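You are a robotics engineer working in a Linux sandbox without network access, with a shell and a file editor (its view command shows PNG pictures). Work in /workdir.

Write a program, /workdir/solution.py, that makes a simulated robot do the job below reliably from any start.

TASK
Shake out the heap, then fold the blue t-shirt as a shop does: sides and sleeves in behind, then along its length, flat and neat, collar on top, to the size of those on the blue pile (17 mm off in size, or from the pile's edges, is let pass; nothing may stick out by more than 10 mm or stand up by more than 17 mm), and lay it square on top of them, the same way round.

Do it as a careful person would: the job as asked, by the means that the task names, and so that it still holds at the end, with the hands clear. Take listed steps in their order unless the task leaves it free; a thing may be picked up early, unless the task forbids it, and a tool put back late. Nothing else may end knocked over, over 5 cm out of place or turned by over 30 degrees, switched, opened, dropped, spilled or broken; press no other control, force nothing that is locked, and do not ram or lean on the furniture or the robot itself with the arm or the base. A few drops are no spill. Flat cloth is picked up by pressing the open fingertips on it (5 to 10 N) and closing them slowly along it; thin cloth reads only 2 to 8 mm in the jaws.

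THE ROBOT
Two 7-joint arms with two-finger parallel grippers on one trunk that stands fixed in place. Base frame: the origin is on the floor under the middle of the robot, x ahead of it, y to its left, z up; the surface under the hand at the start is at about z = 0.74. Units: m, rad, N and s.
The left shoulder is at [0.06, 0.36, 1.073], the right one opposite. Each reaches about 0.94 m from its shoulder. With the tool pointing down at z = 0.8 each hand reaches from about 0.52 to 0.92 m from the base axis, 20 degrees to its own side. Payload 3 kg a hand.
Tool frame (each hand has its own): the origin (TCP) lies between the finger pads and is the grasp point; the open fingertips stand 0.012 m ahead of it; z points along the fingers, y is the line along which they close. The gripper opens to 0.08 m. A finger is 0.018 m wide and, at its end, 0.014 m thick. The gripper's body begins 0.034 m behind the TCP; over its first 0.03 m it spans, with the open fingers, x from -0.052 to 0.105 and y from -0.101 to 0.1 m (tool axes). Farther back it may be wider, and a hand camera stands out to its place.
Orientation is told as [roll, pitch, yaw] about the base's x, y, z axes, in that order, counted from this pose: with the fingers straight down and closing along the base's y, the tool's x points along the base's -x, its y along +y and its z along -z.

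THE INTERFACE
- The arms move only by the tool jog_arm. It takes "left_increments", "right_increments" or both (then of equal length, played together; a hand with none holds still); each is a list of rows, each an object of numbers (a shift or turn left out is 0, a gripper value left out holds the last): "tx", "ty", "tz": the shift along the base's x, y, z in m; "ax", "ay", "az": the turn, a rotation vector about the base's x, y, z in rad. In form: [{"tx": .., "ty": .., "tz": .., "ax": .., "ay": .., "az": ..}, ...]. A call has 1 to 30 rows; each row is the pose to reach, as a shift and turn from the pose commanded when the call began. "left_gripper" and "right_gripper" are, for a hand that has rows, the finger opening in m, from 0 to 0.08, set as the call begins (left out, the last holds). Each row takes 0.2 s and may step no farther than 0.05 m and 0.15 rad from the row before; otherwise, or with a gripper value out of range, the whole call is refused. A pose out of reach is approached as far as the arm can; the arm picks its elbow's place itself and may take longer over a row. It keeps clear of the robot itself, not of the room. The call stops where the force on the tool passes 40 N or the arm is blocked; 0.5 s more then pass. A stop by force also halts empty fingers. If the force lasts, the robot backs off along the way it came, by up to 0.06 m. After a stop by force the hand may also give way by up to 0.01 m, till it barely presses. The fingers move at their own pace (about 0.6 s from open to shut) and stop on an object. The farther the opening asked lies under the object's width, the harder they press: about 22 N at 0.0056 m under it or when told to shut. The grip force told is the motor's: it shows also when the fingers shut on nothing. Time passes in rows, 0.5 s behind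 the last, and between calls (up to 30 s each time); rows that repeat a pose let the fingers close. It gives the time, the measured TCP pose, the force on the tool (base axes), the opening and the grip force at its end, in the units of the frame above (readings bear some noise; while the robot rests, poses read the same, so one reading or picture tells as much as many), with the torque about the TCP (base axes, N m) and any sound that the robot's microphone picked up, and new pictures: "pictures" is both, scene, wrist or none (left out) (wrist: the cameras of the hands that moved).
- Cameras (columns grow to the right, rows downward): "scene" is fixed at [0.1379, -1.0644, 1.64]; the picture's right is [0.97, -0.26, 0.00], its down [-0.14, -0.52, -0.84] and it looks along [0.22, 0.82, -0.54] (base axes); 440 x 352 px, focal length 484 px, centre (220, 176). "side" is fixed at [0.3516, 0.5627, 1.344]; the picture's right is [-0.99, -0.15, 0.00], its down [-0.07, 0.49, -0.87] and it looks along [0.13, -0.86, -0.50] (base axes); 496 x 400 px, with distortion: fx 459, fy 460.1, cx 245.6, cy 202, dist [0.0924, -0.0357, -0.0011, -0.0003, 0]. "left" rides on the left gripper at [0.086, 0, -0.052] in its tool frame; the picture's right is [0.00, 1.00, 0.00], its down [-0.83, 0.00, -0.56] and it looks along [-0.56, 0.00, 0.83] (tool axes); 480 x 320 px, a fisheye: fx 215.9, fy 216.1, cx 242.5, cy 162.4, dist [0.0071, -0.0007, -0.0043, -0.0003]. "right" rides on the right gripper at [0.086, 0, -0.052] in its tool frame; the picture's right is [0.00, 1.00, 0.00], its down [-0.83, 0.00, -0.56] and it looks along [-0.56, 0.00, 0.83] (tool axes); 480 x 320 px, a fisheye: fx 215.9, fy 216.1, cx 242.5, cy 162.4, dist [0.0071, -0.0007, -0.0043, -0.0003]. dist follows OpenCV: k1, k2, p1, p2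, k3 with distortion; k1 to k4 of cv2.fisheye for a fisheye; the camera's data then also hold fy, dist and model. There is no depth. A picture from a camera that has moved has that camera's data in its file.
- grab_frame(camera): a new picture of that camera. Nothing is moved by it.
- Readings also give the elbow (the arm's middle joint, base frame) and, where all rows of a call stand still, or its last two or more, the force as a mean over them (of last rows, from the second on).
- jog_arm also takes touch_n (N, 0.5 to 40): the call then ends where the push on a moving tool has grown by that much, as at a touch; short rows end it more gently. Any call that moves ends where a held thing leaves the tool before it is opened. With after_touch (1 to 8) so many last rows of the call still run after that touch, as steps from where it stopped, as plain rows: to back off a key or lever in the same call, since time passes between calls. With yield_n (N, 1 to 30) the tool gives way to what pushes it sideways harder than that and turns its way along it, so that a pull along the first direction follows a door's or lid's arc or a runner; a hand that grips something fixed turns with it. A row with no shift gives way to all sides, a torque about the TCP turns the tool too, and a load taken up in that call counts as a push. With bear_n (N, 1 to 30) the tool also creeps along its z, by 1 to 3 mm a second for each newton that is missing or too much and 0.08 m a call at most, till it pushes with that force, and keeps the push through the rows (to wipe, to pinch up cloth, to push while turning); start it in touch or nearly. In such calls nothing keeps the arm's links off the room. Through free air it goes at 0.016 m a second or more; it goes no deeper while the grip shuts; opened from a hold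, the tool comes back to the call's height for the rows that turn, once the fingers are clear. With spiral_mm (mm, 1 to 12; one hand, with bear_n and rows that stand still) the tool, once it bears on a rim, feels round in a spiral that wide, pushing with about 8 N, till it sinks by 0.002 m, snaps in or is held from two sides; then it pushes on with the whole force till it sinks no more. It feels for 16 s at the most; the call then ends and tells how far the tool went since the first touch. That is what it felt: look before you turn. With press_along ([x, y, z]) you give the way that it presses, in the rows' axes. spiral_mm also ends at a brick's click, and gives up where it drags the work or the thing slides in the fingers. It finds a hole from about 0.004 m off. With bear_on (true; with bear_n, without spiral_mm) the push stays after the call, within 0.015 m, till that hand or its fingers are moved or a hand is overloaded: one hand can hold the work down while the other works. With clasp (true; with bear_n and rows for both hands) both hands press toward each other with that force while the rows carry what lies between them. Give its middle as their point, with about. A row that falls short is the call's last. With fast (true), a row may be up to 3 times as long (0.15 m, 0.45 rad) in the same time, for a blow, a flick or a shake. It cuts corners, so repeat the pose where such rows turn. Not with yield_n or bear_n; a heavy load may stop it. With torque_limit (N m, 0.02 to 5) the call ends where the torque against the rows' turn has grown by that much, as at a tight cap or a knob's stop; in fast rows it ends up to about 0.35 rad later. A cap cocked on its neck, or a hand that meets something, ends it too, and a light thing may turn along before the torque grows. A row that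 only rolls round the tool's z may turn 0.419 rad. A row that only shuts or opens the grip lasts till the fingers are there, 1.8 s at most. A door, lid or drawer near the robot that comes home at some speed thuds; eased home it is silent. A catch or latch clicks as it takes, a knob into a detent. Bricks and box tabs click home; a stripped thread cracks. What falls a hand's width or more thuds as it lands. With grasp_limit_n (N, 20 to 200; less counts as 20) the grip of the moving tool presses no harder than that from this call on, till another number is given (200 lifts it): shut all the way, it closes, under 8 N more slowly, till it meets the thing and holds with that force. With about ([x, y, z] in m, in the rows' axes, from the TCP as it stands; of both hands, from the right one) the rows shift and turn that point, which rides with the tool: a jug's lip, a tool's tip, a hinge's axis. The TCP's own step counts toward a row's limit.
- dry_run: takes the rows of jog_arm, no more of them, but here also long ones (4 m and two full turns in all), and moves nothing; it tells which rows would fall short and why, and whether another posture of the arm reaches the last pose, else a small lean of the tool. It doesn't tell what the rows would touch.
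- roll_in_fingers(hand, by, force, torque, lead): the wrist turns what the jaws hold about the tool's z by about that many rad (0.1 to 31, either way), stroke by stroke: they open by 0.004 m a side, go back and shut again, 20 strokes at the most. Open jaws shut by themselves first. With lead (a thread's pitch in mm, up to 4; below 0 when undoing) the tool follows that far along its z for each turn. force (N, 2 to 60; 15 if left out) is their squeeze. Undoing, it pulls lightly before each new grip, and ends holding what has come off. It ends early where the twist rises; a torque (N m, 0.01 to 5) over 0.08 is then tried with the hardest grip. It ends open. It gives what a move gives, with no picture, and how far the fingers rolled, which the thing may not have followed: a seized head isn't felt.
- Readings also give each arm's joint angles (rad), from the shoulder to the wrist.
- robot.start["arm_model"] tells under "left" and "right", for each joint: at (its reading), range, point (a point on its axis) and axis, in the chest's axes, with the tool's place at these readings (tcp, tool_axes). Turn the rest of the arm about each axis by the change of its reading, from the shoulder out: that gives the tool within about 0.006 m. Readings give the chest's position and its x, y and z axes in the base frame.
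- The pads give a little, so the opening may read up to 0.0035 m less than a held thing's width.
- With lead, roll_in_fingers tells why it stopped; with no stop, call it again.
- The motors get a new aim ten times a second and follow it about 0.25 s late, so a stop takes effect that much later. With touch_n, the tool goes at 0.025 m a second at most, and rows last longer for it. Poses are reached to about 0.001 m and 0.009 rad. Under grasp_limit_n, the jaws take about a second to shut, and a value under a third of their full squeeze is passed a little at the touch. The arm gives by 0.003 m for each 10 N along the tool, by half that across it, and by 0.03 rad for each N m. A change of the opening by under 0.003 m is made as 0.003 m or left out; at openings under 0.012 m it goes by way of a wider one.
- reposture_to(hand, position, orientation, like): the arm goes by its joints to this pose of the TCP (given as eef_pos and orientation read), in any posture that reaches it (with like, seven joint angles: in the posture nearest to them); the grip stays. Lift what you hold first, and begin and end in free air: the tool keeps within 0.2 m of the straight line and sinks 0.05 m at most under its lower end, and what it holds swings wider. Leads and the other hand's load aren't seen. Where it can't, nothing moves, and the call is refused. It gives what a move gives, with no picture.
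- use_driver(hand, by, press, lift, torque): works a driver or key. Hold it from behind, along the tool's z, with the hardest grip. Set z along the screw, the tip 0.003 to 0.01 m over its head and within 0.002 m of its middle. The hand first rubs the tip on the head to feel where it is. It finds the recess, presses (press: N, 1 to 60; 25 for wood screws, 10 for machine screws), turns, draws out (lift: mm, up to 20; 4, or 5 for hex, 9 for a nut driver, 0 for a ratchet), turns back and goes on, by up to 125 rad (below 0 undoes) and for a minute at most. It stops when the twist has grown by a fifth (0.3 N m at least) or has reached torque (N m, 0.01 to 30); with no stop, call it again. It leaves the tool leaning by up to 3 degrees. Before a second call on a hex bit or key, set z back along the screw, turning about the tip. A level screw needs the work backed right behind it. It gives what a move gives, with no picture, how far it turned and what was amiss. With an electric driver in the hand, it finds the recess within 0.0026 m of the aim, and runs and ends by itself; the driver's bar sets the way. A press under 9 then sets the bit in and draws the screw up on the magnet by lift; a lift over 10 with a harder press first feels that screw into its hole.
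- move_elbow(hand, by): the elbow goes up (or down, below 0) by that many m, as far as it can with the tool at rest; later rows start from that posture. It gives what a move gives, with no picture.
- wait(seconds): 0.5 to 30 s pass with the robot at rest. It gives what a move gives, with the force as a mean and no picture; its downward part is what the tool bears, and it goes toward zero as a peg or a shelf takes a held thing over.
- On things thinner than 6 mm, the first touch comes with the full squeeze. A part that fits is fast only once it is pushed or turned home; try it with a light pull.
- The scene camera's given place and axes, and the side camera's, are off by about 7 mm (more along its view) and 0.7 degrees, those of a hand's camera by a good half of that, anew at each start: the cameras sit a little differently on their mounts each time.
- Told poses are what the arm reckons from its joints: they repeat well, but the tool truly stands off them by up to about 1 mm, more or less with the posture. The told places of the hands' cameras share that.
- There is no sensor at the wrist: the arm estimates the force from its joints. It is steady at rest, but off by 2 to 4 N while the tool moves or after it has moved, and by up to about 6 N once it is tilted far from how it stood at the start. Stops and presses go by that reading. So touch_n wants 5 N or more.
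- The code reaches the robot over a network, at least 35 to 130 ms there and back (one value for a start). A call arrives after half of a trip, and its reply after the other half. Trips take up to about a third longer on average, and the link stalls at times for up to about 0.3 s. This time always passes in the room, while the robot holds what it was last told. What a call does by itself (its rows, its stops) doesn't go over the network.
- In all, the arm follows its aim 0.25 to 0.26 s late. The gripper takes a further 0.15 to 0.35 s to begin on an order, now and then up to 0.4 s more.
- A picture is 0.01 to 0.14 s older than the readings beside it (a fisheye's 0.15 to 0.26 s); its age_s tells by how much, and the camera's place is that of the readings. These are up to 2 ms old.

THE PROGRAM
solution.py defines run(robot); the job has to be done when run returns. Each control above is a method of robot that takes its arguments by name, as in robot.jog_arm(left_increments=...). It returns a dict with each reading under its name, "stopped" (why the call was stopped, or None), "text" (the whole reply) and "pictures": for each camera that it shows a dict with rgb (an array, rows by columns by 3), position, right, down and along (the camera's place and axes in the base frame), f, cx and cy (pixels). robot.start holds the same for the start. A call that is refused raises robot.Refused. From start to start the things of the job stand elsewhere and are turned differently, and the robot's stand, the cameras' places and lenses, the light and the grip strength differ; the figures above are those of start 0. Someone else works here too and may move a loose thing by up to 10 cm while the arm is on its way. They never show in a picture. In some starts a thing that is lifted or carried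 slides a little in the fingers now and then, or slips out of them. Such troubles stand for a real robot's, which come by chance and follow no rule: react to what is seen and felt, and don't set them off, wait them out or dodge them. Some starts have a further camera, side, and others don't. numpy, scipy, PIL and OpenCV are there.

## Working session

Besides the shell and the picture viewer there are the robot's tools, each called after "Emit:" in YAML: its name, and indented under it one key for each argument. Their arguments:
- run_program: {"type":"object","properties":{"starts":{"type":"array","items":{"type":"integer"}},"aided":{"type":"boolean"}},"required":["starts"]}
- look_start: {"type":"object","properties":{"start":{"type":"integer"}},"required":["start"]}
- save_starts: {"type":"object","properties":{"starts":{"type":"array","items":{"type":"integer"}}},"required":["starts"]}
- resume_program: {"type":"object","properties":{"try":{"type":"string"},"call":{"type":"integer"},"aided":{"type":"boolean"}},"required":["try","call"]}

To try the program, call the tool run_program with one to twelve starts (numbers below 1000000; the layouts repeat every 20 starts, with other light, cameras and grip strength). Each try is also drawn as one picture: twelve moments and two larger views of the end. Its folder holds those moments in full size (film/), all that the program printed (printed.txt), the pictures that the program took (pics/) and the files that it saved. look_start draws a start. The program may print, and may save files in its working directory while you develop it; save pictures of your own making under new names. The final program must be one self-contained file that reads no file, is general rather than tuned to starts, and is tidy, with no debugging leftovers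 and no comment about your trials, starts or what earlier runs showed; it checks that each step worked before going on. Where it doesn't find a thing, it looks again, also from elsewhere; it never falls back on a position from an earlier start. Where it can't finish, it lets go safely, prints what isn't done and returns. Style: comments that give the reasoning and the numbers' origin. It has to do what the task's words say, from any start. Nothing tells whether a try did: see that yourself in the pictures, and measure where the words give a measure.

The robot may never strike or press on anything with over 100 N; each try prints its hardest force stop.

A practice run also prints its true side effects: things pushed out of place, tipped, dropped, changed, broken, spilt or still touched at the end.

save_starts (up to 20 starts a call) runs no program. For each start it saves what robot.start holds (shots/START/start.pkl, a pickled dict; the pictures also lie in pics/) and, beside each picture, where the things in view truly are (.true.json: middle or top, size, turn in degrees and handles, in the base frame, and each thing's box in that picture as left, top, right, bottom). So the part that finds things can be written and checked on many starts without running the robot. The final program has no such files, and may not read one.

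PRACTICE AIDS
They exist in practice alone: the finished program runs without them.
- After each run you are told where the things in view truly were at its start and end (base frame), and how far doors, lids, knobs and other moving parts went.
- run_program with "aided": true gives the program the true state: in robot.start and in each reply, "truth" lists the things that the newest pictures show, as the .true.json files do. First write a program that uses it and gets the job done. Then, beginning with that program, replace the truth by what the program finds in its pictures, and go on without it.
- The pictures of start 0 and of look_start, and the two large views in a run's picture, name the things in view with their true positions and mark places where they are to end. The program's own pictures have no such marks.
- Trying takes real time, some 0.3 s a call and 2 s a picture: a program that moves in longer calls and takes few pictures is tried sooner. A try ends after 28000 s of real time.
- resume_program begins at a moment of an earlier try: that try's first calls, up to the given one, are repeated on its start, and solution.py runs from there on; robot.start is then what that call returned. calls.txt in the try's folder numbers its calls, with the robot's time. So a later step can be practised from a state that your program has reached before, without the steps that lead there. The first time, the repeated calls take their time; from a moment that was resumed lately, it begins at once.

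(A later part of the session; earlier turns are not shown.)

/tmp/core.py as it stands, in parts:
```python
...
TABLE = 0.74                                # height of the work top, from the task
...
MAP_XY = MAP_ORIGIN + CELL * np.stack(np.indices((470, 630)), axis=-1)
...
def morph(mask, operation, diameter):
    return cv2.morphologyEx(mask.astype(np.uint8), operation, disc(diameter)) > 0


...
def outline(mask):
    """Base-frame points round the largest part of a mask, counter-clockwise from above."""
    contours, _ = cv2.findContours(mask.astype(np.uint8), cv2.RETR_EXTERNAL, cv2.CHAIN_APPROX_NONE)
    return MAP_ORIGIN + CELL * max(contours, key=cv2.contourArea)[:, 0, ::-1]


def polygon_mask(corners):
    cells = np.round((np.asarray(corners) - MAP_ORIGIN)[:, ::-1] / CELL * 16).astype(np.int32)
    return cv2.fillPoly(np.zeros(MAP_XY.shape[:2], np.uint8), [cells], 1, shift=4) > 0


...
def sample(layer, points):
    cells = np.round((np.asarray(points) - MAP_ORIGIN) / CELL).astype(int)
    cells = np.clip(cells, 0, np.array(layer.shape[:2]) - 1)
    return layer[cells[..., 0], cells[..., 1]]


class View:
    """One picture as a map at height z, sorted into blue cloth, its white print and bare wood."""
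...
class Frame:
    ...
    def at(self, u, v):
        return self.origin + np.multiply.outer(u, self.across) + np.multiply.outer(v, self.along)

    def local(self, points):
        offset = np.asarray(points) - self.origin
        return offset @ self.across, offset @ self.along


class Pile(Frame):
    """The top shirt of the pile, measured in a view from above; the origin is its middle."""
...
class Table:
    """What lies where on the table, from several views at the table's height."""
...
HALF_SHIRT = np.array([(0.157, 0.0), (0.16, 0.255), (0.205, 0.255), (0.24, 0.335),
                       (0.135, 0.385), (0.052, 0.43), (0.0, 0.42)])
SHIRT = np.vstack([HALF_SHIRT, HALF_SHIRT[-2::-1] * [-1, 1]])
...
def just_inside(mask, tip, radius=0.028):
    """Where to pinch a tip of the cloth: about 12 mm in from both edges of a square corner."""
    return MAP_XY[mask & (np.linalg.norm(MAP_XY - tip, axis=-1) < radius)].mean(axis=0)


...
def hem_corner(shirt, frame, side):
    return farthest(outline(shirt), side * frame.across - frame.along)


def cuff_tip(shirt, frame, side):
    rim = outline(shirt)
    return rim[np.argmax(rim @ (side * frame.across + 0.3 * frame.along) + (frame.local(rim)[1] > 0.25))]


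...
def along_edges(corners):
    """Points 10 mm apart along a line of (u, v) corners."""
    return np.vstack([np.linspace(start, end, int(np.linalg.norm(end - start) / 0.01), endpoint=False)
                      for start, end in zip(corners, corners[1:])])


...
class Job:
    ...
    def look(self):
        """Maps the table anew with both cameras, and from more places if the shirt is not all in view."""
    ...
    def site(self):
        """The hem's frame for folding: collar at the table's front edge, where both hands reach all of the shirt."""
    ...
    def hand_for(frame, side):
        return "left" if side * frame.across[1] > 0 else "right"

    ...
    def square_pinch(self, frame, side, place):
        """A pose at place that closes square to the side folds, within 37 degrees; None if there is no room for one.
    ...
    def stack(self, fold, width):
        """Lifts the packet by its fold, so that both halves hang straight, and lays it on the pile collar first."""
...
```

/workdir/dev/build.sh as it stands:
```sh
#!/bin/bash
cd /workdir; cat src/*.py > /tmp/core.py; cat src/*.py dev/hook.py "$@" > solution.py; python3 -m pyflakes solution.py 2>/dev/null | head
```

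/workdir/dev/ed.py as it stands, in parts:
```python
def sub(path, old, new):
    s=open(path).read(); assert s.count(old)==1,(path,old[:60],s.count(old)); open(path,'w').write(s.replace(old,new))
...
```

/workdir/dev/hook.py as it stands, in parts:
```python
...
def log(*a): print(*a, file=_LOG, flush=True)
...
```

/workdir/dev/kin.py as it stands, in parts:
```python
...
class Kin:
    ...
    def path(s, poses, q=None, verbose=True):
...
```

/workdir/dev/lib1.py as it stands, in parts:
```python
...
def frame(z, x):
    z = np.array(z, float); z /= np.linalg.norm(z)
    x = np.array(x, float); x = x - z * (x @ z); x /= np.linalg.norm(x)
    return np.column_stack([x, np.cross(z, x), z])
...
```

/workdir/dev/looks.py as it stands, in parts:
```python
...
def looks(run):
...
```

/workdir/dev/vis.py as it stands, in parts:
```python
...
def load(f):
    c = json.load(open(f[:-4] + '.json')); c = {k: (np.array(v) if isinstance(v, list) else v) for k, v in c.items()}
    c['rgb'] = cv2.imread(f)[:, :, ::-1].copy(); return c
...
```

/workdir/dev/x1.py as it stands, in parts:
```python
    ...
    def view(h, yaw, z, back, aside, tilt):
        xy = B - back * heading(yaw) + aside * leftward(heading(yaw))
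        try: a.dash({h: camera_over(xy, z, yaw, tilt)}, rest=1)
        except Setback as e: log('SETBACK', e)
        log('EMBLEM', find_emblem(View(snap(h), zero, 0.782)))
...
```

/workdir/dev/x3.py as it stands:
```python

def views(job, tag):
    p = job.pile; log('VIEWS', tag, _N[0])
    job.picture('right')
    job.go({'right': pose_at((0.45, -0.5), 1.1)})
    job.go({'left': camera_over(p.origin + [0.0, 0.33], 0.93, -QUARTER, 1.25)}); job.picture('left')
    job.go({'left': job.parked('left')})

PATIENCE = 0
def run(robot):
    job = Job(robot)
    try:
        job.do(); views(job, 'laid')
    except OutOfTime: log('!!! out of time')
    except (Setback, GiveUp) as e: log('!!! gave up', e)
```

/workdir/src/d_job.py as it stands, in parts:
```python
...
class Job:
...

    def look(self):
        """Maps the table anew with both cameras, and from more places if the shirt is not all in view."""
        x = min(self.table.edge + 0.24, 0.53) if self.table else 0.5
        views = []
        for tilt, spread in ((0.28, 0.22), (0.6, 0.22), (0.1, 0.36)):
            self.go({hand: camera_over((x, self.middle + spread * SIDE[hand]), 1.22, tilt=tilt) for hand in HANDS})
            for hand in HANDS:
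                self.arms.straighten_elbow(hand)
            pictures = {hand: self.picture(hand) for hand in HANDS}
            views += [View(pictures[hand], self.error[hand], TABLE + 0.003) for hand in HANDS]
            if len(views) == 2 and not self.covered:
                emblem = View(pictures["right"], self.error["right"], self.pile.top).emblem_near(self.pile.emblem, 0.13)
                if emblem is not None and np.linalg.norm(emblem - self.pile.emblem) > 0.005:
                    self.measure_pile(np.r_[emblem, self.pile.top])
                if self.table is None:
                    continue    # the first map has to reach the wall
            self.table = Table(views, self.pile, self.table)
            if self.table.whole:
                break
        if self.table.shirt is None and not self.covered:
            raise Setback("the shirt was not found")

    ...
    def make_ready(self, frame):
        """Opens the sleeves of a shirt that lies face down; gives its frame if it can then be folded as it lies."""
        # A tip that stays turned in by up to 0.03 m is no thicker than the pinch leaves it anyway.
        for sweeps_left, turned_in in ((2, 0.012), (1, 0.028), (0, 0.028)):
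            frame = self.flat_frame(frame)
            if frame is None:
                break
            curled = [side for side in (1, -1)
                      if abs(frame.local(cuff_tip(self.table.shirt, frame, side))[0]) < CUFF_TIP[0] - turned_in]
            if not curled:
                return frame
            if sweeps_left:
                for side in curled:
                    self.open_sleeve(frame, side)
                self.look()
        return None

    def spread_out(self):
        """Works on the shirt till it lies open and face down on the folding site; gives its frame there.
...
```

View /workdir/view/m.png

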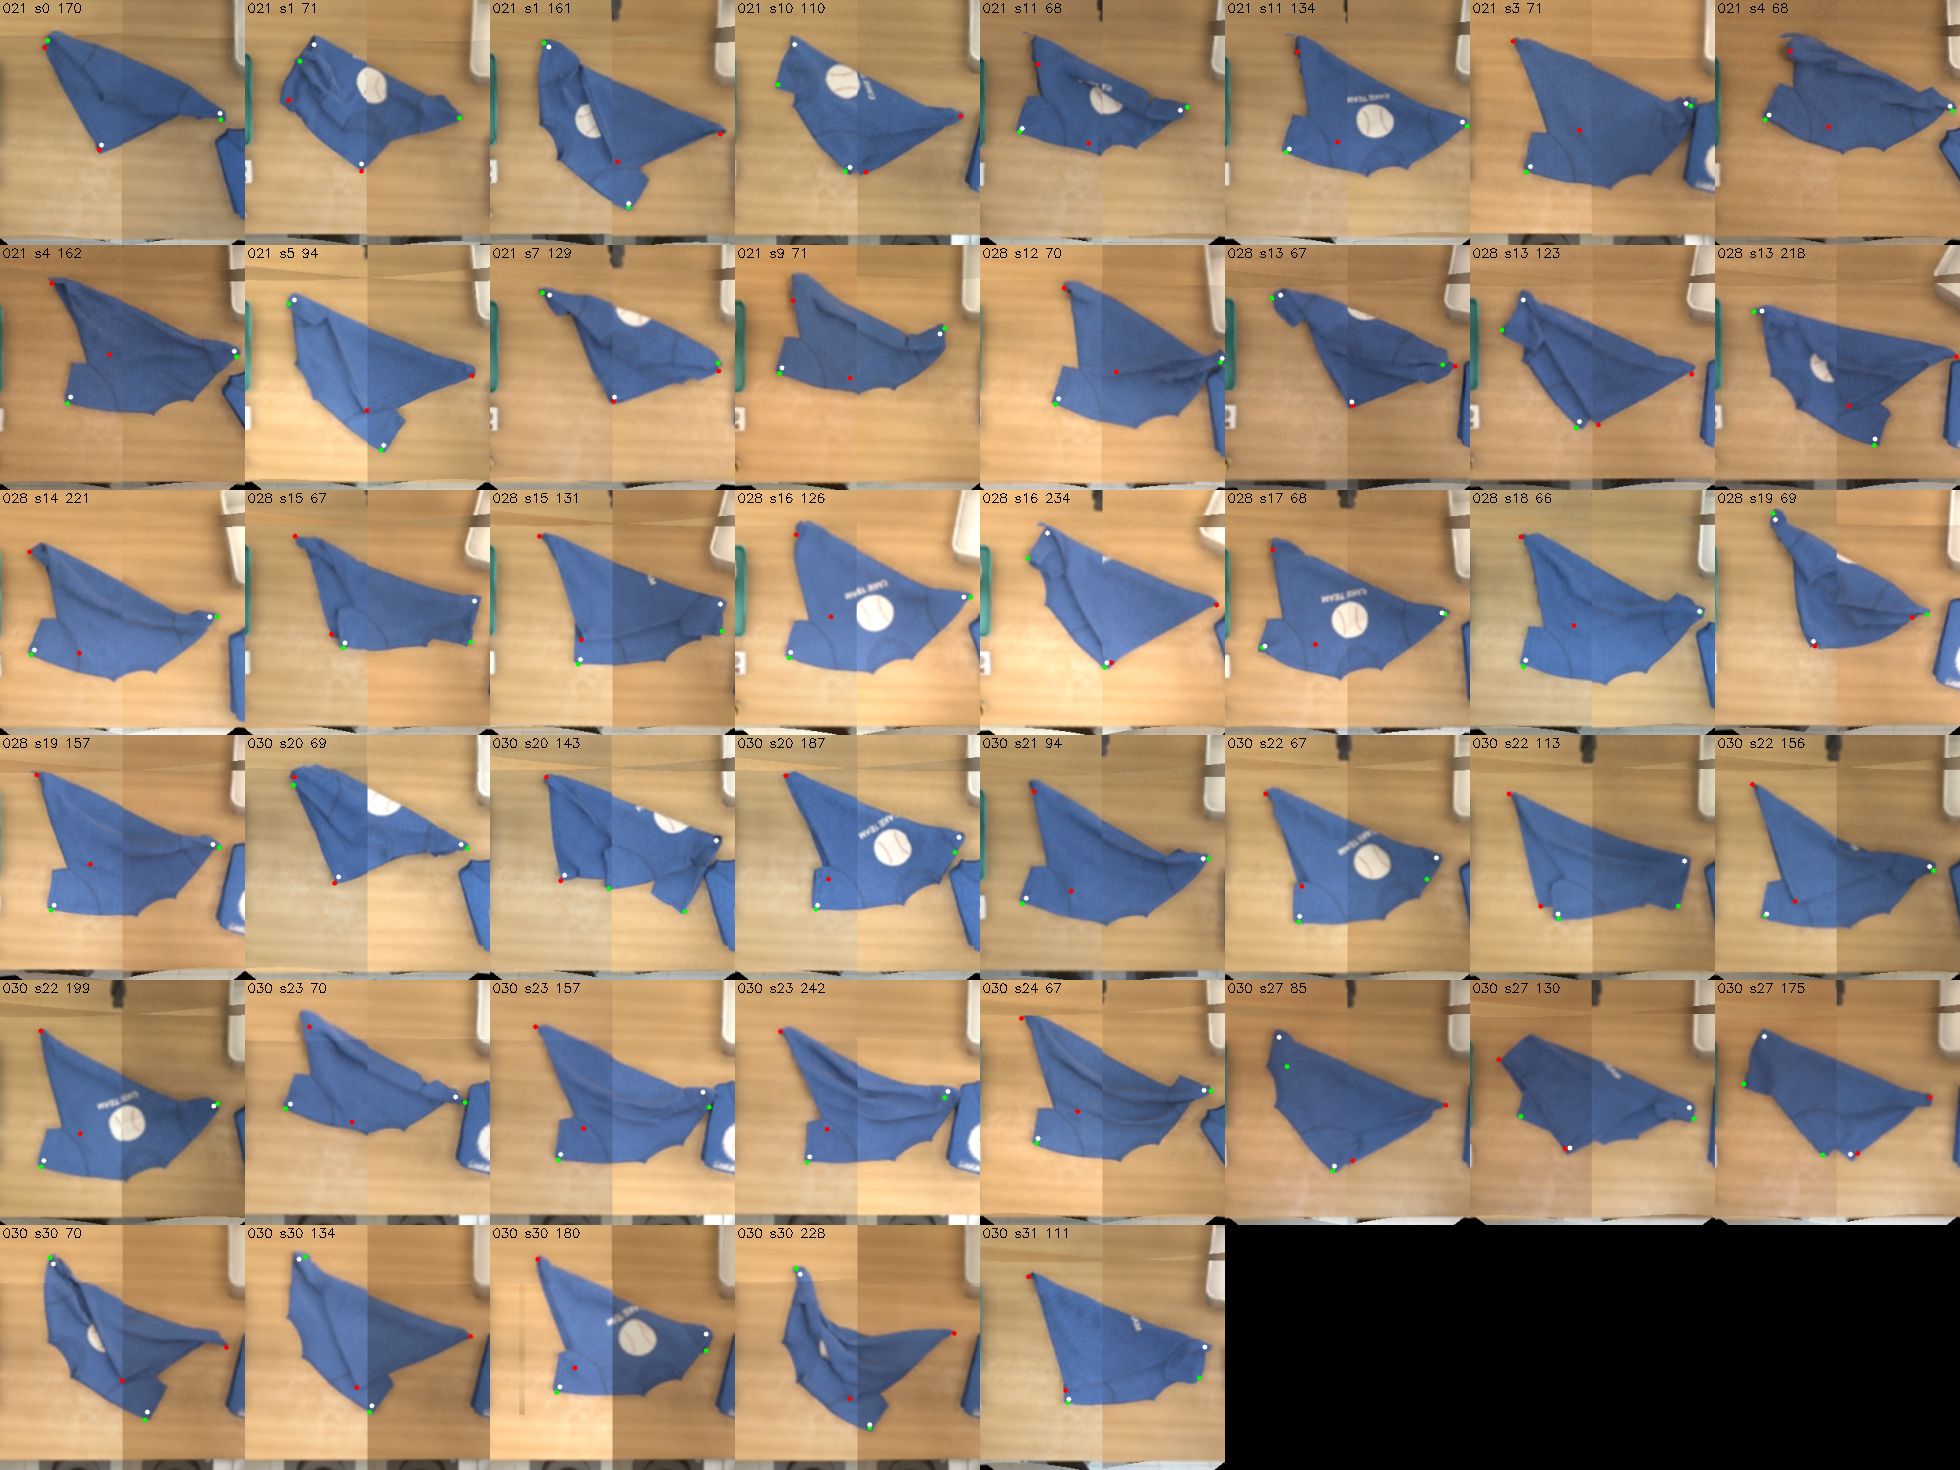

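```bash
cd /workdir; ls dev; cat dev/t_dbl.py; cat dev/looks.py; cat dev/t_carve.py; nproc; ls runs | tail -12
```

```text
build.sh
data.py
dv.py
e1.py
e10.py
e11.py
e12.py
e13.py
e14.py
e15.py
e2.py
e3.py
e4.py
e5.py
e6.py
e7.py
e8.py
e9.py
ed.py
fake.py
hook.py
kin.py
last.py
lg.sh
lib0.py
lib1.py
looks.py
maps.py
mont.py
onpile.py
raw.py
resume.py
seq.py
sh.sh
show.py
show6.py
state.py
states.json
sum.sh
t_cal.py
t_carve.py
t_corners.py
t_dbl.py
t_face.py
t_lays.py
t_maps.py
t_pair.py
t_pile.py
t_sleeve.py
t_tab.py
t_zoom.py
vis.py
x1.py
x2.py
x3.py
x4.py
x5.py
x6.py
x7.py
xbuild.sh
from data import *
tiles=[]
for n,f,T,p,a in states(sys.argv[1:]):
    if not p.startswith('shake_out'): continue
    shirt=np.load(f)['shirt']
    if area(shirt)<0.05 or find_hem(shirt): continue
    d=os.path.dirname(f); L=open(d+'/log.txt').read(); i=L.index('=== look at call %d '%int(f[-7:-4]))
    m=re.findall(r'release<lay.*L\[([-\d.]+), ([-\d.]+).*R\[([-\d.]+), ([-\d.]+)',L[:i])[-1]; l,r=np.array(list(map(float,m))).reshape(2,2)
    P=loose_pairs(shirt,-leftward(unit(l-r)))[0]; b=thick_part(shirt)
    tiles.append(tile(f,n,tdots(T)[:4]+[(just_inside(b,t),(255,255,255)) for t in P.values()]))
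sheet(tiles)
"""Rebuilds the views of each look from the saved pictures."""
import sys,glob,re,json; sys.path[:0]=['/tmp','/workdir/dev']
from dv import *
def looks(run):
    d='/workdir/runs/'+run; pics=[p for p in sorted(glob.glob(d+'/pics/*.png')) if not os.path.basename(p).startswith('000')]
    k=0; cur=[]; err=None; pile=None; T=None
    for l in open(d+'/log.txt'):
        if ' snap ' in l:
            hand=l.split()[2]; assert hand in pics[k],(l,pics[k])
            if 'picture<look' in l: cur.append((hand,pics[k]))
            k+=1
        elif 'TRUTH' in l:
            o=json.loads(l.split('TRUTH')[1])
            if o['name']=='blue t-shirt': T=o
        elif ' ERROR ' in l: err={h:np.array(e) for h,e in json.loads(l.split('ERROR')[1]).items()}
        elif ' PILE ' in l:
            pile=Pile.__new__(Pile); vars(pile).update({a:np.array(v) if isinstance(v,list) else v for a,v in json.loads(l.split('PILE')[1]).items()})
        elif l.startswith('=== look'):
            c=cur; yield int(l.split()[4]),(lambda z=TABLE+0.003,c=c:[View(load(p),err[h],z) for h,p in c]),pile,T; cur=[]
from looks import *
import time
tiles=[]
for a in sys.argv[1:]:
    run,n=a.split(':'); T=None
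    for k,(c,V,pile,_) in enumerate(looks(run)):
        V=V(); t=time.process_time(); T=Table(V,pile,T); t=time.process_time()-t
        if k in map(int,n.split(',')):
            near=np.argmin([np.abs(MAP_XY[...,1]-v.eye[1])+9*~v.seen+1e-3*i for i,v in enumerate(V)],axis=0)
            im=np.clip(np.take_along_axis(np.stack([v.colour for v in V]),near[None,...,None],0)[0],0,255)[...,::-1].copy()
            h=T.height; col=cv2.applyColorMap((np.clip(h/0.09,0,1)*255).astype(np.uint8),cv2.COLORMAP_JET); m=(h>0)&(h<1); im[m]=0.5*im[m]+0.5*col[m]
            im=im.astype(np.uint8)[::-1,::-1].copy(); cv2.putText(im,f'{run} {c} {t:.2f}s',(5,20),0,0.6,(0,255,255),2); tiles.append(cv2.resize(im,None,fx=0.78,fy=0.78,interpolation=cv2.INTER_AREA))
        if k>=max(map(int,n.split(','))): break
while len(tiles)%4: tiles.append(tiles[0]*0)
cv2.imwrite('/workdir/view/m.png',np.vstack([np.hstack(tiles[i:i+4]) for i in range(0,len(tiles),4)]))
2
028_start17
028_start18
028_start19
029_start12
030_start20
030_start21
030_start22
030_start23
030_start24
030_start27
030_start30
030_start31
```

```bash
cd /workdir; cat dev/ed.py; cat dev/t_pair.py | head -40; for r in 021 022 023 024 025 026 027 028 029 030; do for d in runs/${r}_start*; do [ -f $d/log.txt ] && echo -n "$(basename $d):$(grep -c ' ERROR ' $d/log.txt)$(grep -c ' PILE ' $d/log.txt) "; done; done; cat dev/fake.py
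```

```text
def sub(path, old, new):
    s=open(path).read(); assert s.count(old)==1,(path,old[:60],s.count(old)); open(path,'w').write(s.replace(old,new))
def between(path, a, b, new):
    s=open(path).read(); i=s.index(a); j=s.index(b,i) if b else len(s); open(path,'w').write(s[:i]+new+s[j:])
A='/workdir/src/a_arms.py'; B='/workdir/src/b_eyes.py'; C='/workdir/src/c_shape.py'; D='/workdir/src/d_job.py'; H='/workdir/dev/hook.py'
import sys,glob,re,time; sys.path[:0]=['/tmp','/workdir/dev']
from dv import *
from numpy import array
def job_for(f):
    d=np.load(f); run=os.path.dirname(f)
    P=None
    for l in open(run+'/log.txt'):
        if "-> {'origin'" in l and 'width' in l: P=eval(l.split('->')[1]); break
        if ' PILE' in l: P=json.loads(l.split('PILE')[1]); break
    pile=Pile.__new__(Pile); vars(pile).update({k:np.array(v) if isinstance(v,list) else v for k,v in P.items()})
    T=Table.__new__(Table); T.things=d['things']; T.edge=float(d['edge']); T.wall=T.edge+0.64; T.shirt=d['shirt']; T.white=d['white']
    on=polygon_mask(pile.corners(0.016)); beyond=(MAP_XY[...,0]<T.edge+0.01)|(MAP_XY[...,0]>T.wall-0.02)
    T.height=np.select([MAP_XY[...,0]>T.wall-0.015,grown(T.things,0.006),on],[1.0,T.THING,pile.top-TABLE+0.004],0.0)
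    T.hand_room=clearance(T.height>=T.THING); T.cloth_room=clearance(T.things|beyond|on)
    J=Job.__new__(Job); J.table=T; J.pile=pile; J.middle=float(d['middle']); return J
if __name__=='__main__':
  for f in sorted(glob.glob('/workdir/runs/%s_start*/map_*.npz'%sys.argv[1])):
    J=job_for(f); m=J.table.shirt
    if area(m)<0.05: continue
    hem=find_hem(m); t=time.time()
    if hem: pair=[just_inside(m,c) for c in hem[1:]]; pairs=[pair,pair[::-1]]
    else: pairs=[o for p in loose_corner_pairs(m) for o in (p,p[::-1])]
    out=[]
    for p in pairs:
        try: q=J.pair_poses(*p); c=bearing(p[0]-p[1])-QUARTER; out.append('ok'+str([(round(np.degrees(wrap(q[h][3]-c+SIDE[h]*QUARTER))),round(float(np.linalg.norm(q[h][4:])),2)) for h in HANDS]))
        except Setback as e: out.append(str(e)[:20])
    print(f.split('start')[1][:-4],'hem' if hem else 'tips',out,'%.1f'%(time.time()-t))
021_start0:01 021_start1:01 021_start10:01 021_start11:01 021_start2:01 021_start3:02 021_start4:01 021_start5:01 021_start6:02 021_start7:01 021_start8:01 021_start9:01 022_start3:00 023_start6:00 024_start3:01 025_start6:00 026_start6:01 027_start6:01 028_start12:12 028_start13:11 028_start14:11 028_start15:12 028_start16:11 028_start17:12 028_start18:12 028_start19:12 029_start12:00 030_start20:11 030_start21:12 030_start22:11 030_start23:11 030_start24:12 030_start27:11 030_start30:11 030_start31:11 """A kinematic stand-in for the robot, with a drawn table, to catch crashes before a real run."""
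import sys, os, pickle, copy; sys.path[:0] = ['/workdir', '/workdir/dev']; os.makedirs('/tmp/fake', exist_ok=True); os.chdir('/tmp/fake')
import numpy as np, cv2, solution as S
from scipy.spatial.transform import Rotation as Rot
ST = pickle.load(open('/workdir/shots/0/start.pkl', 'rb'))
BLUE, WOOD, WHITE = (55, 90, 160), (200, 150, 90), (230, 228, 220)
def inpoly(P, poly):
    m = S.polygon_mask(poly); return S.sample(m, P)
class Fake:
    class Refused(Exception): pass
    def __init__(s, shapes):
        s.start = copy.deepcopy(ST); s.st = {k: v for k, v in s.start.items() if k != 'pictures'}; s.shapes = shapes; s.k = 0; s.stopped = None
        for h in S.HANDS: s.st[h + '_joint angles'] = [0] * 7
    def R(s, h): return Rot.from_euler('xyz', s.st[h + '_orientation']).as_matrix() @ S.FINGERS_DOWN
    def out(s, **k): return {**copy.deepcopy(s.st), 'stopped': None, 'text': '', **k}
    def jog_arm(s, **a):
        held = all(0.001 < s.st[h + '_width'] < 0.02 for h in S.HANDS); anyheld = any(0.001 < s.st[h + '_width'] < 0.02 for h in S.HANDS)
        for h in S.HANDS:
            rows = a.get(h + '_increments')
            if not rows: continue
            assert len(rows) <= 30
            last = np.zeros(6); k = 3 if a.get('fast') else 1
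            for r in rows:
                v = np.array([r[c] for c in ('tx', 'ty', 'tz', 'ax', 'ay', 'az')])
                assert np.linalg.norm(v[:3] - last[:3]) <= 0.05 * k + 1e-6, ('long', v, last)
                assert (Rot.from_rotvec(v[3:]) * Rot.from_rotvec(last[3:]).inv()).magnitude() <= 0.15 * k + 1e-6, ('turn', v, last)
                last = v
            if 'touch_n' in a: last = last * 0.7
            R = Rot.from_rotvec(last[3:]).as_matrix() @ s.R(h)
            s.st[h + '_eef_pos'] = (np.array(s.st[h + '_eef_pos']) + last[:3]).tolist(); s.st[h + '_orientation'] = Rot.from_matrix(R @ S.FINGERS_DOWN).as_euler('xyz').tolist()
            if h + '_gripper' in a: s.st[h + '_width'] = max(a[h + '_gripper'], 0.004)
        if anyheld and not any(0.001 < s.st[h + '_width'] < 0.02 for h in S.HANDS): s.k += 1
        s.st['time'] = round(s.st['time'] + 0.2 * len(rows or a.get('left_increments')) + 0.5, 1)
        return s.out(stopped='touch' if 'touch_n' in a else None)
    def reposture_to(s, **a): return s.out()
    def wait(s, **a): return s.out()
    def grab_frame(s, camera):
        p = dict(ST['pictures'][camera]); R = s.R(camera); p['position'] = np.array(s.st[camera + '_eef_pos']) + R @ S.CAMERA_ON_HAND
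        c, n = np.cos(S.CAMERA_SLANT), np.sin(S.CAMERA_SLANT)
        p['right'], p['down'], p['along'] = R[:, 1], R @ [-c, 0, -n], R @ [-n, 0, c]
        u, v = np.meshgrid((np.arange(480) - p['cx']) / p['f'], (np.arange(320) - p['cy']) / p['fy']); t = np.hypot(u, v) + 1e-9
        d = (np.sin(t) / t)[..., None] * (u[..., None] * p['right'] + v[..., None] * p['down']) + np.cos(t)[..., None] * p['along']
        def hit(z): return p['position'][:2] + d[..., :2] * ((z - p['position'][2]) / np.minimum(d[..., 2:], -1e-3))
        P = hit(0.74); im = np.full((320, 480, 3), 150, np.uint8); im[(P[..., 0] > 0.255) & (P[..., 0] < 0.895) & (P[..., 1] > -0.52)] = WOOD
        im[(P[..., 0] > 0.3) & (P[..., 0] < 0.7) & (P[..., 1] > 0.345)] = (30, 130, 120); im[(P[..., 0] > 0.64) & (P[..., 0] < 0.87) & (P[..., 1] < -0.22)] = WHITE
        polys, ball = s.shapes[min(s.k, len(s.shapes) - 1)]
        for q in polys: im[inpoly(P, q)] = BLUE
        if ball is not None: im[np.linalg.norm(P - ball, axis=-1) < 0.046] = WHITE
        P = hit(0.777); F = S.Frame((0.44, -0.33), S.heading(0.2)); u, v = F.local(P)
        im[(abs(u) < 0.088) & (abs(v) < 0.107)] = BLUE; im[np.hypot(u, v + 0.033) < 0.046] = WHITE; im[(abs(u) < 0.055) & (abs(v + 0.095) < 0.006)] = WHITE
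        p['rgb'] = cv2.GaussianBlur(im, (0, 0), 0.7); return s.out(pictures={camera: p})
def flat(o, a, up):
    F = S.Frame(o, S.heading(a)); return [F.at(*S.SHIRT.T)], (F.at(0, 0.3) if up else None)
if __name__ == '__main__':
    heap = ([np.array([[0.35, -0.15], [0.5, -0.15], [0.53, 0], [0.4, 0.05]])], None)
    diag = ([np.array([[0.64, -0.19], [0.33, -0.04], [0.38, 0.17], [0.53, 0.27], [0.64, 0.31]])], None)
    X = flat((0.72, 0.05), np.pi, False); F = S.Frame((0.72, 0.05), (-1, 0))
    def cut(lo, hi, v0=0): return [F.at(np.clip(S.SHIRT[:, 0], lo, hi), np.maximum(S.SHIRT[:, 1], v0))], None
    pack = ([F.at(np.array([-0.09, 0.09, 0.09, -0.09]), np.array([0, 0, 0.205, 0.205]))], F.at(0, 0.11))
    shapes = [heap, diag, flat((0.35, 0.05), 0, False), diag, flat((0.35, 0.05), 0, True), X, X, cut(-1, 0.09), cut(-1, 0.09), cut(-0.09, 0.09), pack, ([], None)]
    S.run(Fake(shapes)); os.system("grep -E '^(>>>|!!!|===|VIEW|    [-A-Z])' /tmp/fake/log.txt | cut -c1-200; grep '^\\[' /tmp/fake/log.txt | tail -2")
```

```bash
cd /workdir; python3 - <<'E'
import sys; sys.path.insert(0,'dev')
from ed import *
sub(D,'''    def look(self):
        """Maps the table anew with both cameras, and from more places if the shirt is not all in view."""
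        x = min(self.table.edge + 0.24, 0.53) if self.table else 0.5
        views = []
        for tilt, spread in ((0.28, 0.22), (0.6, 0.22), (0.1, 0.36)):
''','''    def look(self, apart=0.3):
        """Maps the table anew with both cameras, and from more places if the shirt is not all in view.

        The cameras stand just beyond the open shirt's cuffs, so nothing there hides bare table from them.
        """
        x = min(self.table.edge + 0.24, 0.53) if self.table else 0.5
        views = []
        for tilt, spread in ((0.28, apart), (0.6, 0.22), (0.1, 0.36)):
''')
sub(D,'''        self.look()
        rim = outline(self.table.shirt)
        u, v = frame.local(rim)
        edge =''','''        self.look(apart=0.16)       # from more nearly above, as the packet is thick
        rim = outline(self.table.shirt)
        u, v = frame.local(rim)
        edge =''')
E
dev/build.sh dev/x3.py
grep -n "PILE" runs/021_start0/log.txt | head -2; cat > dev/t_site.py <<'E'
from looks import *
import pickle
def first(run):
    d='/workdir/runs/'+run; L=open(d+'/log.txt').read()
    if ' ERROR ' not in L:
        pics=[p for p in sorted(glob.glob(d+'/pics/*.png')) if not os.path.basename(p).startswith('000')]; k=0; cur=[]
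        for l in L.split('\n'):
            if ' snap ' in l:
                if '<look' in l or ' look' in l: cur.append((l.split()[2],pics[k]))
                k+=1
            elif ' PILE' in l:
                pile=Pile.__new__(Pile); vars(pile).update({a:np.array(v) if isinstance(v,list) else v for a,v in json.loads(l.split('PILE')[1]).items()})
            elif l.startswith('=== look'):
                yield [View(load(p),np.zeros(6),TABLE+0.003) for h,p in cur],pile; cur=[]
    else:
        for c,V,pile,_ in looks(run): yield V(),pile
tiles=[]
for run in sys.argv[1:]:
    cf='/tmp/site_%s.pkl'%run
    if os.path.exists(cf): T,pile,im=pickle.load(open(cf,'rb'))
    else:
        T=None
        for k,(V,pile) in enumerate(first(run)):
            T=Table(V,pile,T)
            if k==1: break
        near=np.argmin([np.abs(MAP_XY[...,1]-v.eye[1])+9*~v.seen+1e-3*i for i,v in enumerate(V)],axis=0)
        im=np.clip(np.take_along_axis(np.stack([v.colour for v in V]),near[None,...,None],0)[0],0,255)[...,::-1].astype(np.uint8)
        pickle.dump((T,pile,im),open(cf,'wb'))
    J=Job.__new__(Job); J.table=T; J.pile=pile
    F=J.site(); shirt=polygon_mask(F.at(*SHIRT.T)); T.shirt=shirt; out=[]
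    for side in (-1,1):
        tip=cuff_tip(shirt,F,side); inward=-side*F.across
        for way in np.arange(0,0.13,0.008):
            if J.square_pinch(F,side,just_inside(shirt,tip)+way*inward) is not None: break
        c=hem_corner(shirt,F,side)
        for rad in np.arange(0.028,0.125,0.012):
            if J.square_pinch(F,side,just_inside(shirt,c,rad)) is not None: break
        pts=F.at(*(along_edges(HALF_SHIRT[:5])*[side,1]).T)
        out.append(f"{J.hand_for(F,side)[0]} cloth {sample(T.cloth_room,pts).min()*1000:4.0f} push {way*1000:3.0f} hemr {rad*1000:3.0f}")
    print(run,'y %.3f'%F.origin[1],*out,sep=' | ')
    im=im.copy(); h=T.height; m=(h>0)&(h<1); im[m]=0.6*im[m]+0.4*np.array([0,0,255]); im[shirt^morph(shirt,cv2.MORPH_ERODE,0.008)]=255
    im=im[::-1,::-1][60:420,30:530].copy(); cv2.putText(im,run,(5,20),0,0.7,(0,255,255),2); tiles.append(cv2.resize(im,None,fx=0.78,fy=0.78,interpolation=cv2.INTER_AREA))
while len(tiles)%5: tiles.append(tiles[0]*0)
cv2.imwrite('/workdir/view/m.png',np.vstack([np.hstack(tiles[i:i+5]) for i in range(0,len(tiles),5)]))
E
cd dev; python3 t_site.py 030_start{20,21,22,23,24} 021_start{5,6} 030_start27 021_start{8,9} 030_start{30,31} 028_start{12..19}
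```

```text
63:    PILE {"origin": [0.4369, -0.3137], "along": [0.9613, 0.2756], "across": [-0.2756, 0.9613], "width": 0.177, "length": 0.2168, "top": 0.7744, "emblem": [0.4055, -0.3207]}
030_start20 | y 0.030 | l cloth   60 push   8 hemr  28 | r cloth   12 push   0 hemr  28
030_start21 | y 0.050 | l cloth   41 push  32 hemr  28 | r cloth   61 push   0 hemr  28
030_start22 | y 0.035 | l cloth   52 push  16 hemr  28 | r cloth   60 push   0 hemr  28
030_start23 | y 0.050 | l cloth   39 push  24 hemr  28 | r cloth   -9 push  16 hemr  28
030_start24 | y 0.040 | l cloth   53 push  16 hemr  28 | r cloth   37 push   0 hemr  28
021_start5 | y 0.045 | l cloth   48 push  16 hemr  28 | r cloth   75 push   0 hemr  28
021_start6 | y 0.055 | l cloth   36 push  32 hemr  28 | r cloth   37 push   0 hemr  28
030_start27 | y -0.055 | l cloth   48 push  32 hemr  28 | r cloth   41 push   0 hemr  28
021_start8 | y 0.050 | l cloth   41 push  32 hemr  28 | r cloth   75 push   0 hemr  40
021_start9 | y 0.060 | l cloth   37 push  32 hemr  28 | r cloth   55 push   0 hemr  40
030_start30 | y 0.030 | l cloth   57 push   8 hemr  28 | r cloth    9 push   0 hemr  28
030_start31 | y 0.040 | l cloth   53 push  16 hemr  28 | r cloth   75 push   0 hemr  28
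028_start12 | y 0.040 | l cloth   52 push  16 hemr  28 | r cloth   29 push   0 hemr  28
028_start13 | y -0.040 | l cloth   35 push  32 hemr  28 | r cloth   27 push   0 hemr  28
028_start14 | y 0.040 | l cloth   49 push  24 hemr  28 | r cloth   22 push   0 hemr  28
028_start15 | y 0.050 | l cloth   43 push  32 hemr  28 | r cloth   60 push   0 hemr  28
028_start16 | y 0.065 | l cloth   32 push  40 hemr  28 | r cloth   69 push   0 hemr  28
028_start17 | y 0.045 | l cloth   45 push  24 hemr  28 | r cloth   47 push   0 hemr  28
028_start18 | y 0.030 | l cloth   57 push  16 hemr  28 | r cloth   27 push   0 hemr  28
028_start19 | y -0.050 | l cloth   44 push  24 hemr  28 | r cloth   -3 push  16 hemr  28
```

View /workdir/view/m.png

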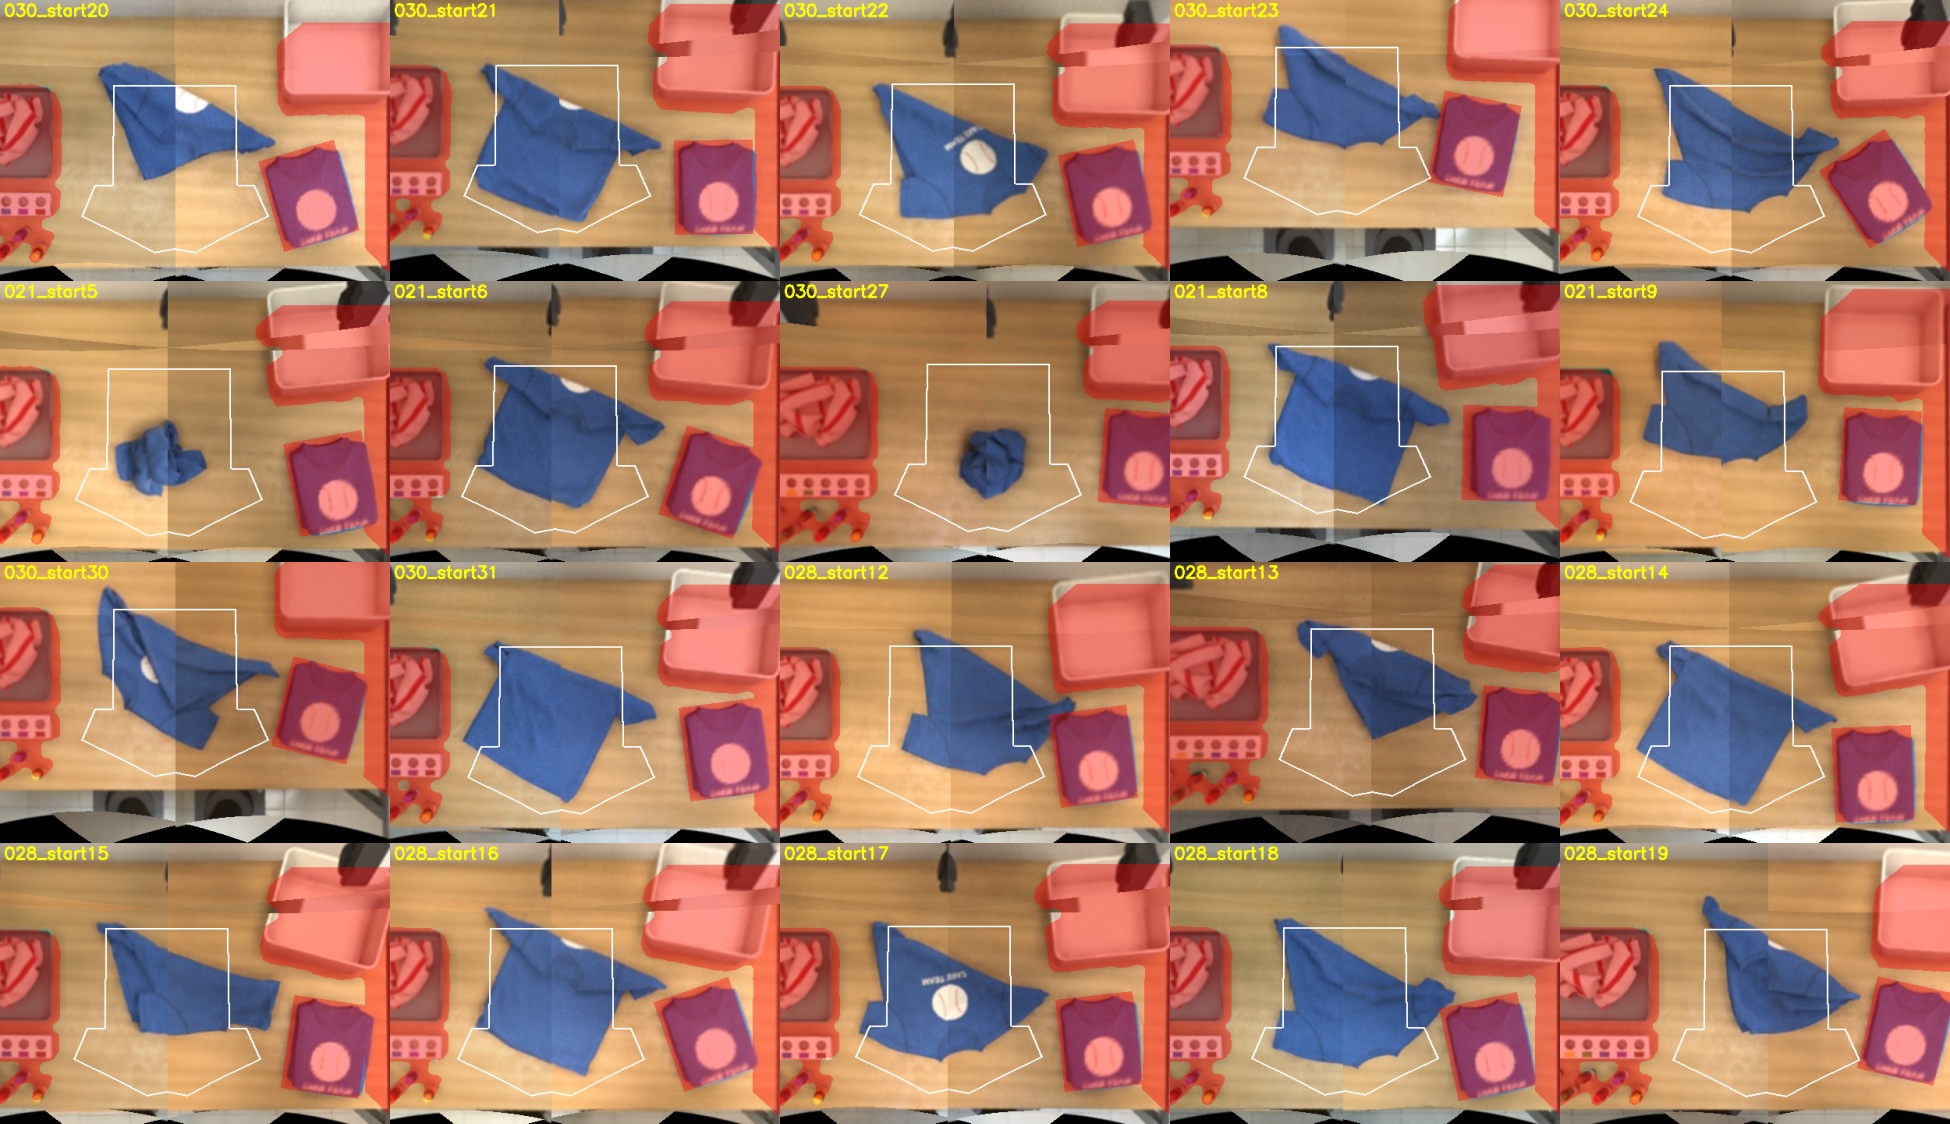

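```bash
cd /workdir; grep -HE "STRIP|PACKET|FOLD |ONPILE|fault|EMBLEM 0.02" runs/02[6-9]_*/log.txt runs/030*/log.txt | sed 's#runs/##; s#/log.txt:##' | cut -c1-190; cat dev/show6.py; python3 dev/show6.py 030_start21 030_start24 028_start12 028_start15 028_start17 028_start18
```

```text
026_start6    STRIP [762, 56] width 171 [154, 158, 162, 166, 169, 171, 173, 174, 173, 173, 173, 173, 171, 171, 171, 171, 170, 169]
026_start6    FOLD [562, 45] 3.3 width 185 at v [4, 200]
027_start6    STRIP [759, 61] width 176 [144, 150, 154, 160, 166, 169, 171, 174, 177, 179, 180, 179, 177, 175, 173, 175, 175, 177]
027_start6    FOLD [565, 50] 6.2 width 174 at v [4, 194]
028_start12    STRIP [743, 42] width 185 [144, 163, 172, 179, 182, 185, 187, 188, 188, 187, 183, 178, 178, 187, 193, 189, 185, 184]
028_start12    PACKET [-104, 101, -4, 206]
028_start12    FOLD [562, -11] 14.7 width 200 at v [-8, 189]
028_start12    EMBLEM 0.02 None [2, -32]
028_start12    ONPILE [-120, 112, -116, 108]
028_start12!!! fault the shirt does not lie on the pile with its front in place
028_start12!!! fault the shirt stands out over the pile's edge
028_start15    STRIP [754, 41] width 186 [158, 168, 174, 178, 180, 184, 184, 186, 186, 186, 186, 186, 182, 184, 182, 186, 188, 184]
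028_start15!!! fault the shirt is not folded to the pile's length
028_start15    PACKET [-100, 100, -4, 199]
028_start15    FOLD [558, 35] 3.5 width 193 at v [5, 196]
028_start15    EMBLEM 0.02 [10, -25] [2, -32]
028_start15    ONPILE [-102, 106, -113, 116]
028_start17    STRIP [750, 47] width 182 [158, 165, 172, 174, 175, 176, 175, 174, 173, 177, 178, 178, 179, 182, 183, 183, 184, 184]
028_start17    PACKET [-104, 103, -4, 209]
028_start17    FOLD [570, 10] 11.6 width 203 at v [6, 183]
028_start17    EMBLEM 0.02 [14, -33] [2, -31]
028_start17    ONPILE [-109, 104, -121, 104]
028_start18!!! fault the shirt is not folded to the pile's width
028_start18    STRIP [748, 32] width 201 [166, 174, 180, 184, 183, 185, 191, 194, 196, 196, 191, 187, 182, 202, 209, 201, 206, 201]
028_start18!!! fault the shirt is not folded to the pile's length
028_start18!!! fault something sticks out of the folded shirt
028_start18    PACKET [-118, 107, -8, 204]
028_start18    FOLD [563, -24] 19.2 width 211 at v [-1, 194]
028_start18    EMBLEM 0.02 [43, -42] [2, -32]
028_start18    ONPILE [-121, 119, -115, 114]
028_start18!!! fault the shirt does not lie on the pile with its front in place
028_start18!!! fault the shirt stands out over the pile's edge
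028_start19    STRIP [735, -46] width 175 [172, 177, 180, 184, 186, 186, 185, 182, 180, 177, 175, 170, 167, 186, 186, 180, 173, 163]
028_start19!!! fault the shirt is not folded to the pile's length
028_start19!!! fault something sticks out of the folded shirt
028_start19    PACKET [-106, 120, -4, 202]
028_start19    FOLD [545, -28] -1.3 width 208 at v [2, 191]
028_start19    EMBLEM 0.02 [-1, -23] [2, -32]
028_start19    ONPILE [-108, 117, -119, 119]
028_start19!!! fault the shirt stands out over the pile's edge
030_start21    STRIP [793, 41] width 170 [150, 150, 154, 158, 162, 166, 166, 166, 168, 168, 168, 166, 170, 172, 172, 172, 172]
030_start21    PACKET [-94, 92, -1, 204]
030_start21    FOLD [603, 39] 0.4 width 183 at v [3, 190]
030_start21    EMBLEM 0.02 [10, -27] [2, -31]
030_start21    ONPILE [-95, 104, -114, 109]
030_start24    STRIP [737, 55] width 165 [173, 176, 174, 171, 171, 171, 167, 161, 156, 159, 163, 164, 165, 167, 169, 169, 166]
030_start24    PACKET [-101, 99, -2, 217]
030_start24    FOLD [550, 19] 10.9 width 196 at v [15, 189]
030_start24    EMBLEM 0.02 [19, -32] [2, -32]
030_start24    ONPILE [-108, 106, -119, 112]
import sys; sys.path[:0]=['/tmp','/workdir/dev']
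from onpile import *
import re
rows=[]
for d in sys.argv[1:]:
    d='/workdir/runs/'+d; E,fr,P=info(d); L=open(d+'/log.txt').read()
    fs=sorted(glob.glob(d+'/pics/*.png')); maps=sorted(glob.glob(d+'/map_*.npz'))
    num=lambda f:int(f[-7:-4])
    n0=int(re.findall(r'>>> fold_side at call (\d+)',L)[-2]); n=int(re.findall(r'>>> fold_length at call (\d+)',L)[-1])
    o=np.array(eval(re.findall(r'STRIP (\[[^]]*\])',L)[-1]))/1000
    def crop(f,x0,x1,w):
        im=np.load(f)['im']; r0,r1=(int((x-MAP_ORIGIN[0])/CELL) for x in (x0,x1)); c0,c1=(int((y-MAP_ORIGIN[1])/CELL) for y in (o[1]-w,o[1]+w))
        im=im[r0:r1,c0:c1][::-1,::-1]; return cv2.resize(im,(int(400*im.shape[1]/im.shape[0]),400),interpolation=cv2.INTER_CUBIC)
    a=crop([f for f in maps if num(f)<=n0][-1],o[0]-0.46,o[0]+0.04,0.26)
    b=crop([f for f in maps if num(f)<=n][-1],o[0]-0.46,o[0]+0.04,0.14)
    c=crop([f for f in maps if num(f)>n][0],o[0]-0.25,o[0]+0.07,0.16)
    rows.append(cv2.resize(np.hstack([a,b,c,top(d,fs[-2]),side(fs[-1])]),(2000,392)))
im=np.vstack(rows); cv2.imwrite('/workdir/view/m.png',im)
/030_start21 top 0.82 corners u,v [[91, -108], [-84, -106], [-88, 80], [95, 89]] neck [ 9. 98.] centre [  3. -13.] 0.795
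/030_start24 top 0.827 corners u,v [[103, -103], [-84, -107], [-87, 92], [106, 78]] neck [ 31. 103.] centre [  4. -16.] 0.795
/028_start12 top 0.822 corners u,v [[102, -106], [-104, -99], [-98, 91], [116, 86]] neck [53. 98.] centre [  1. -15.] 0.792
/028_start15 top 0.818 corners u,v [[-92, -101], [-90, 89], [104, 74], [91, -109]] neck [ 12. 103.] centre [  3. -11.] 0.795
/028_start17 top 0.831 corners u,v [[101, -107], [-99, -99], [-108, 75], [106, 82]] neck [24. 95.] centre [  1. -18.] 0.796
/028_start18 top 0.82 corners u,v [[105, -105], [-110, -107], [-121, 60], [101, 110]] neck [71. 92.] centre [  9. -13.] 0.791
```

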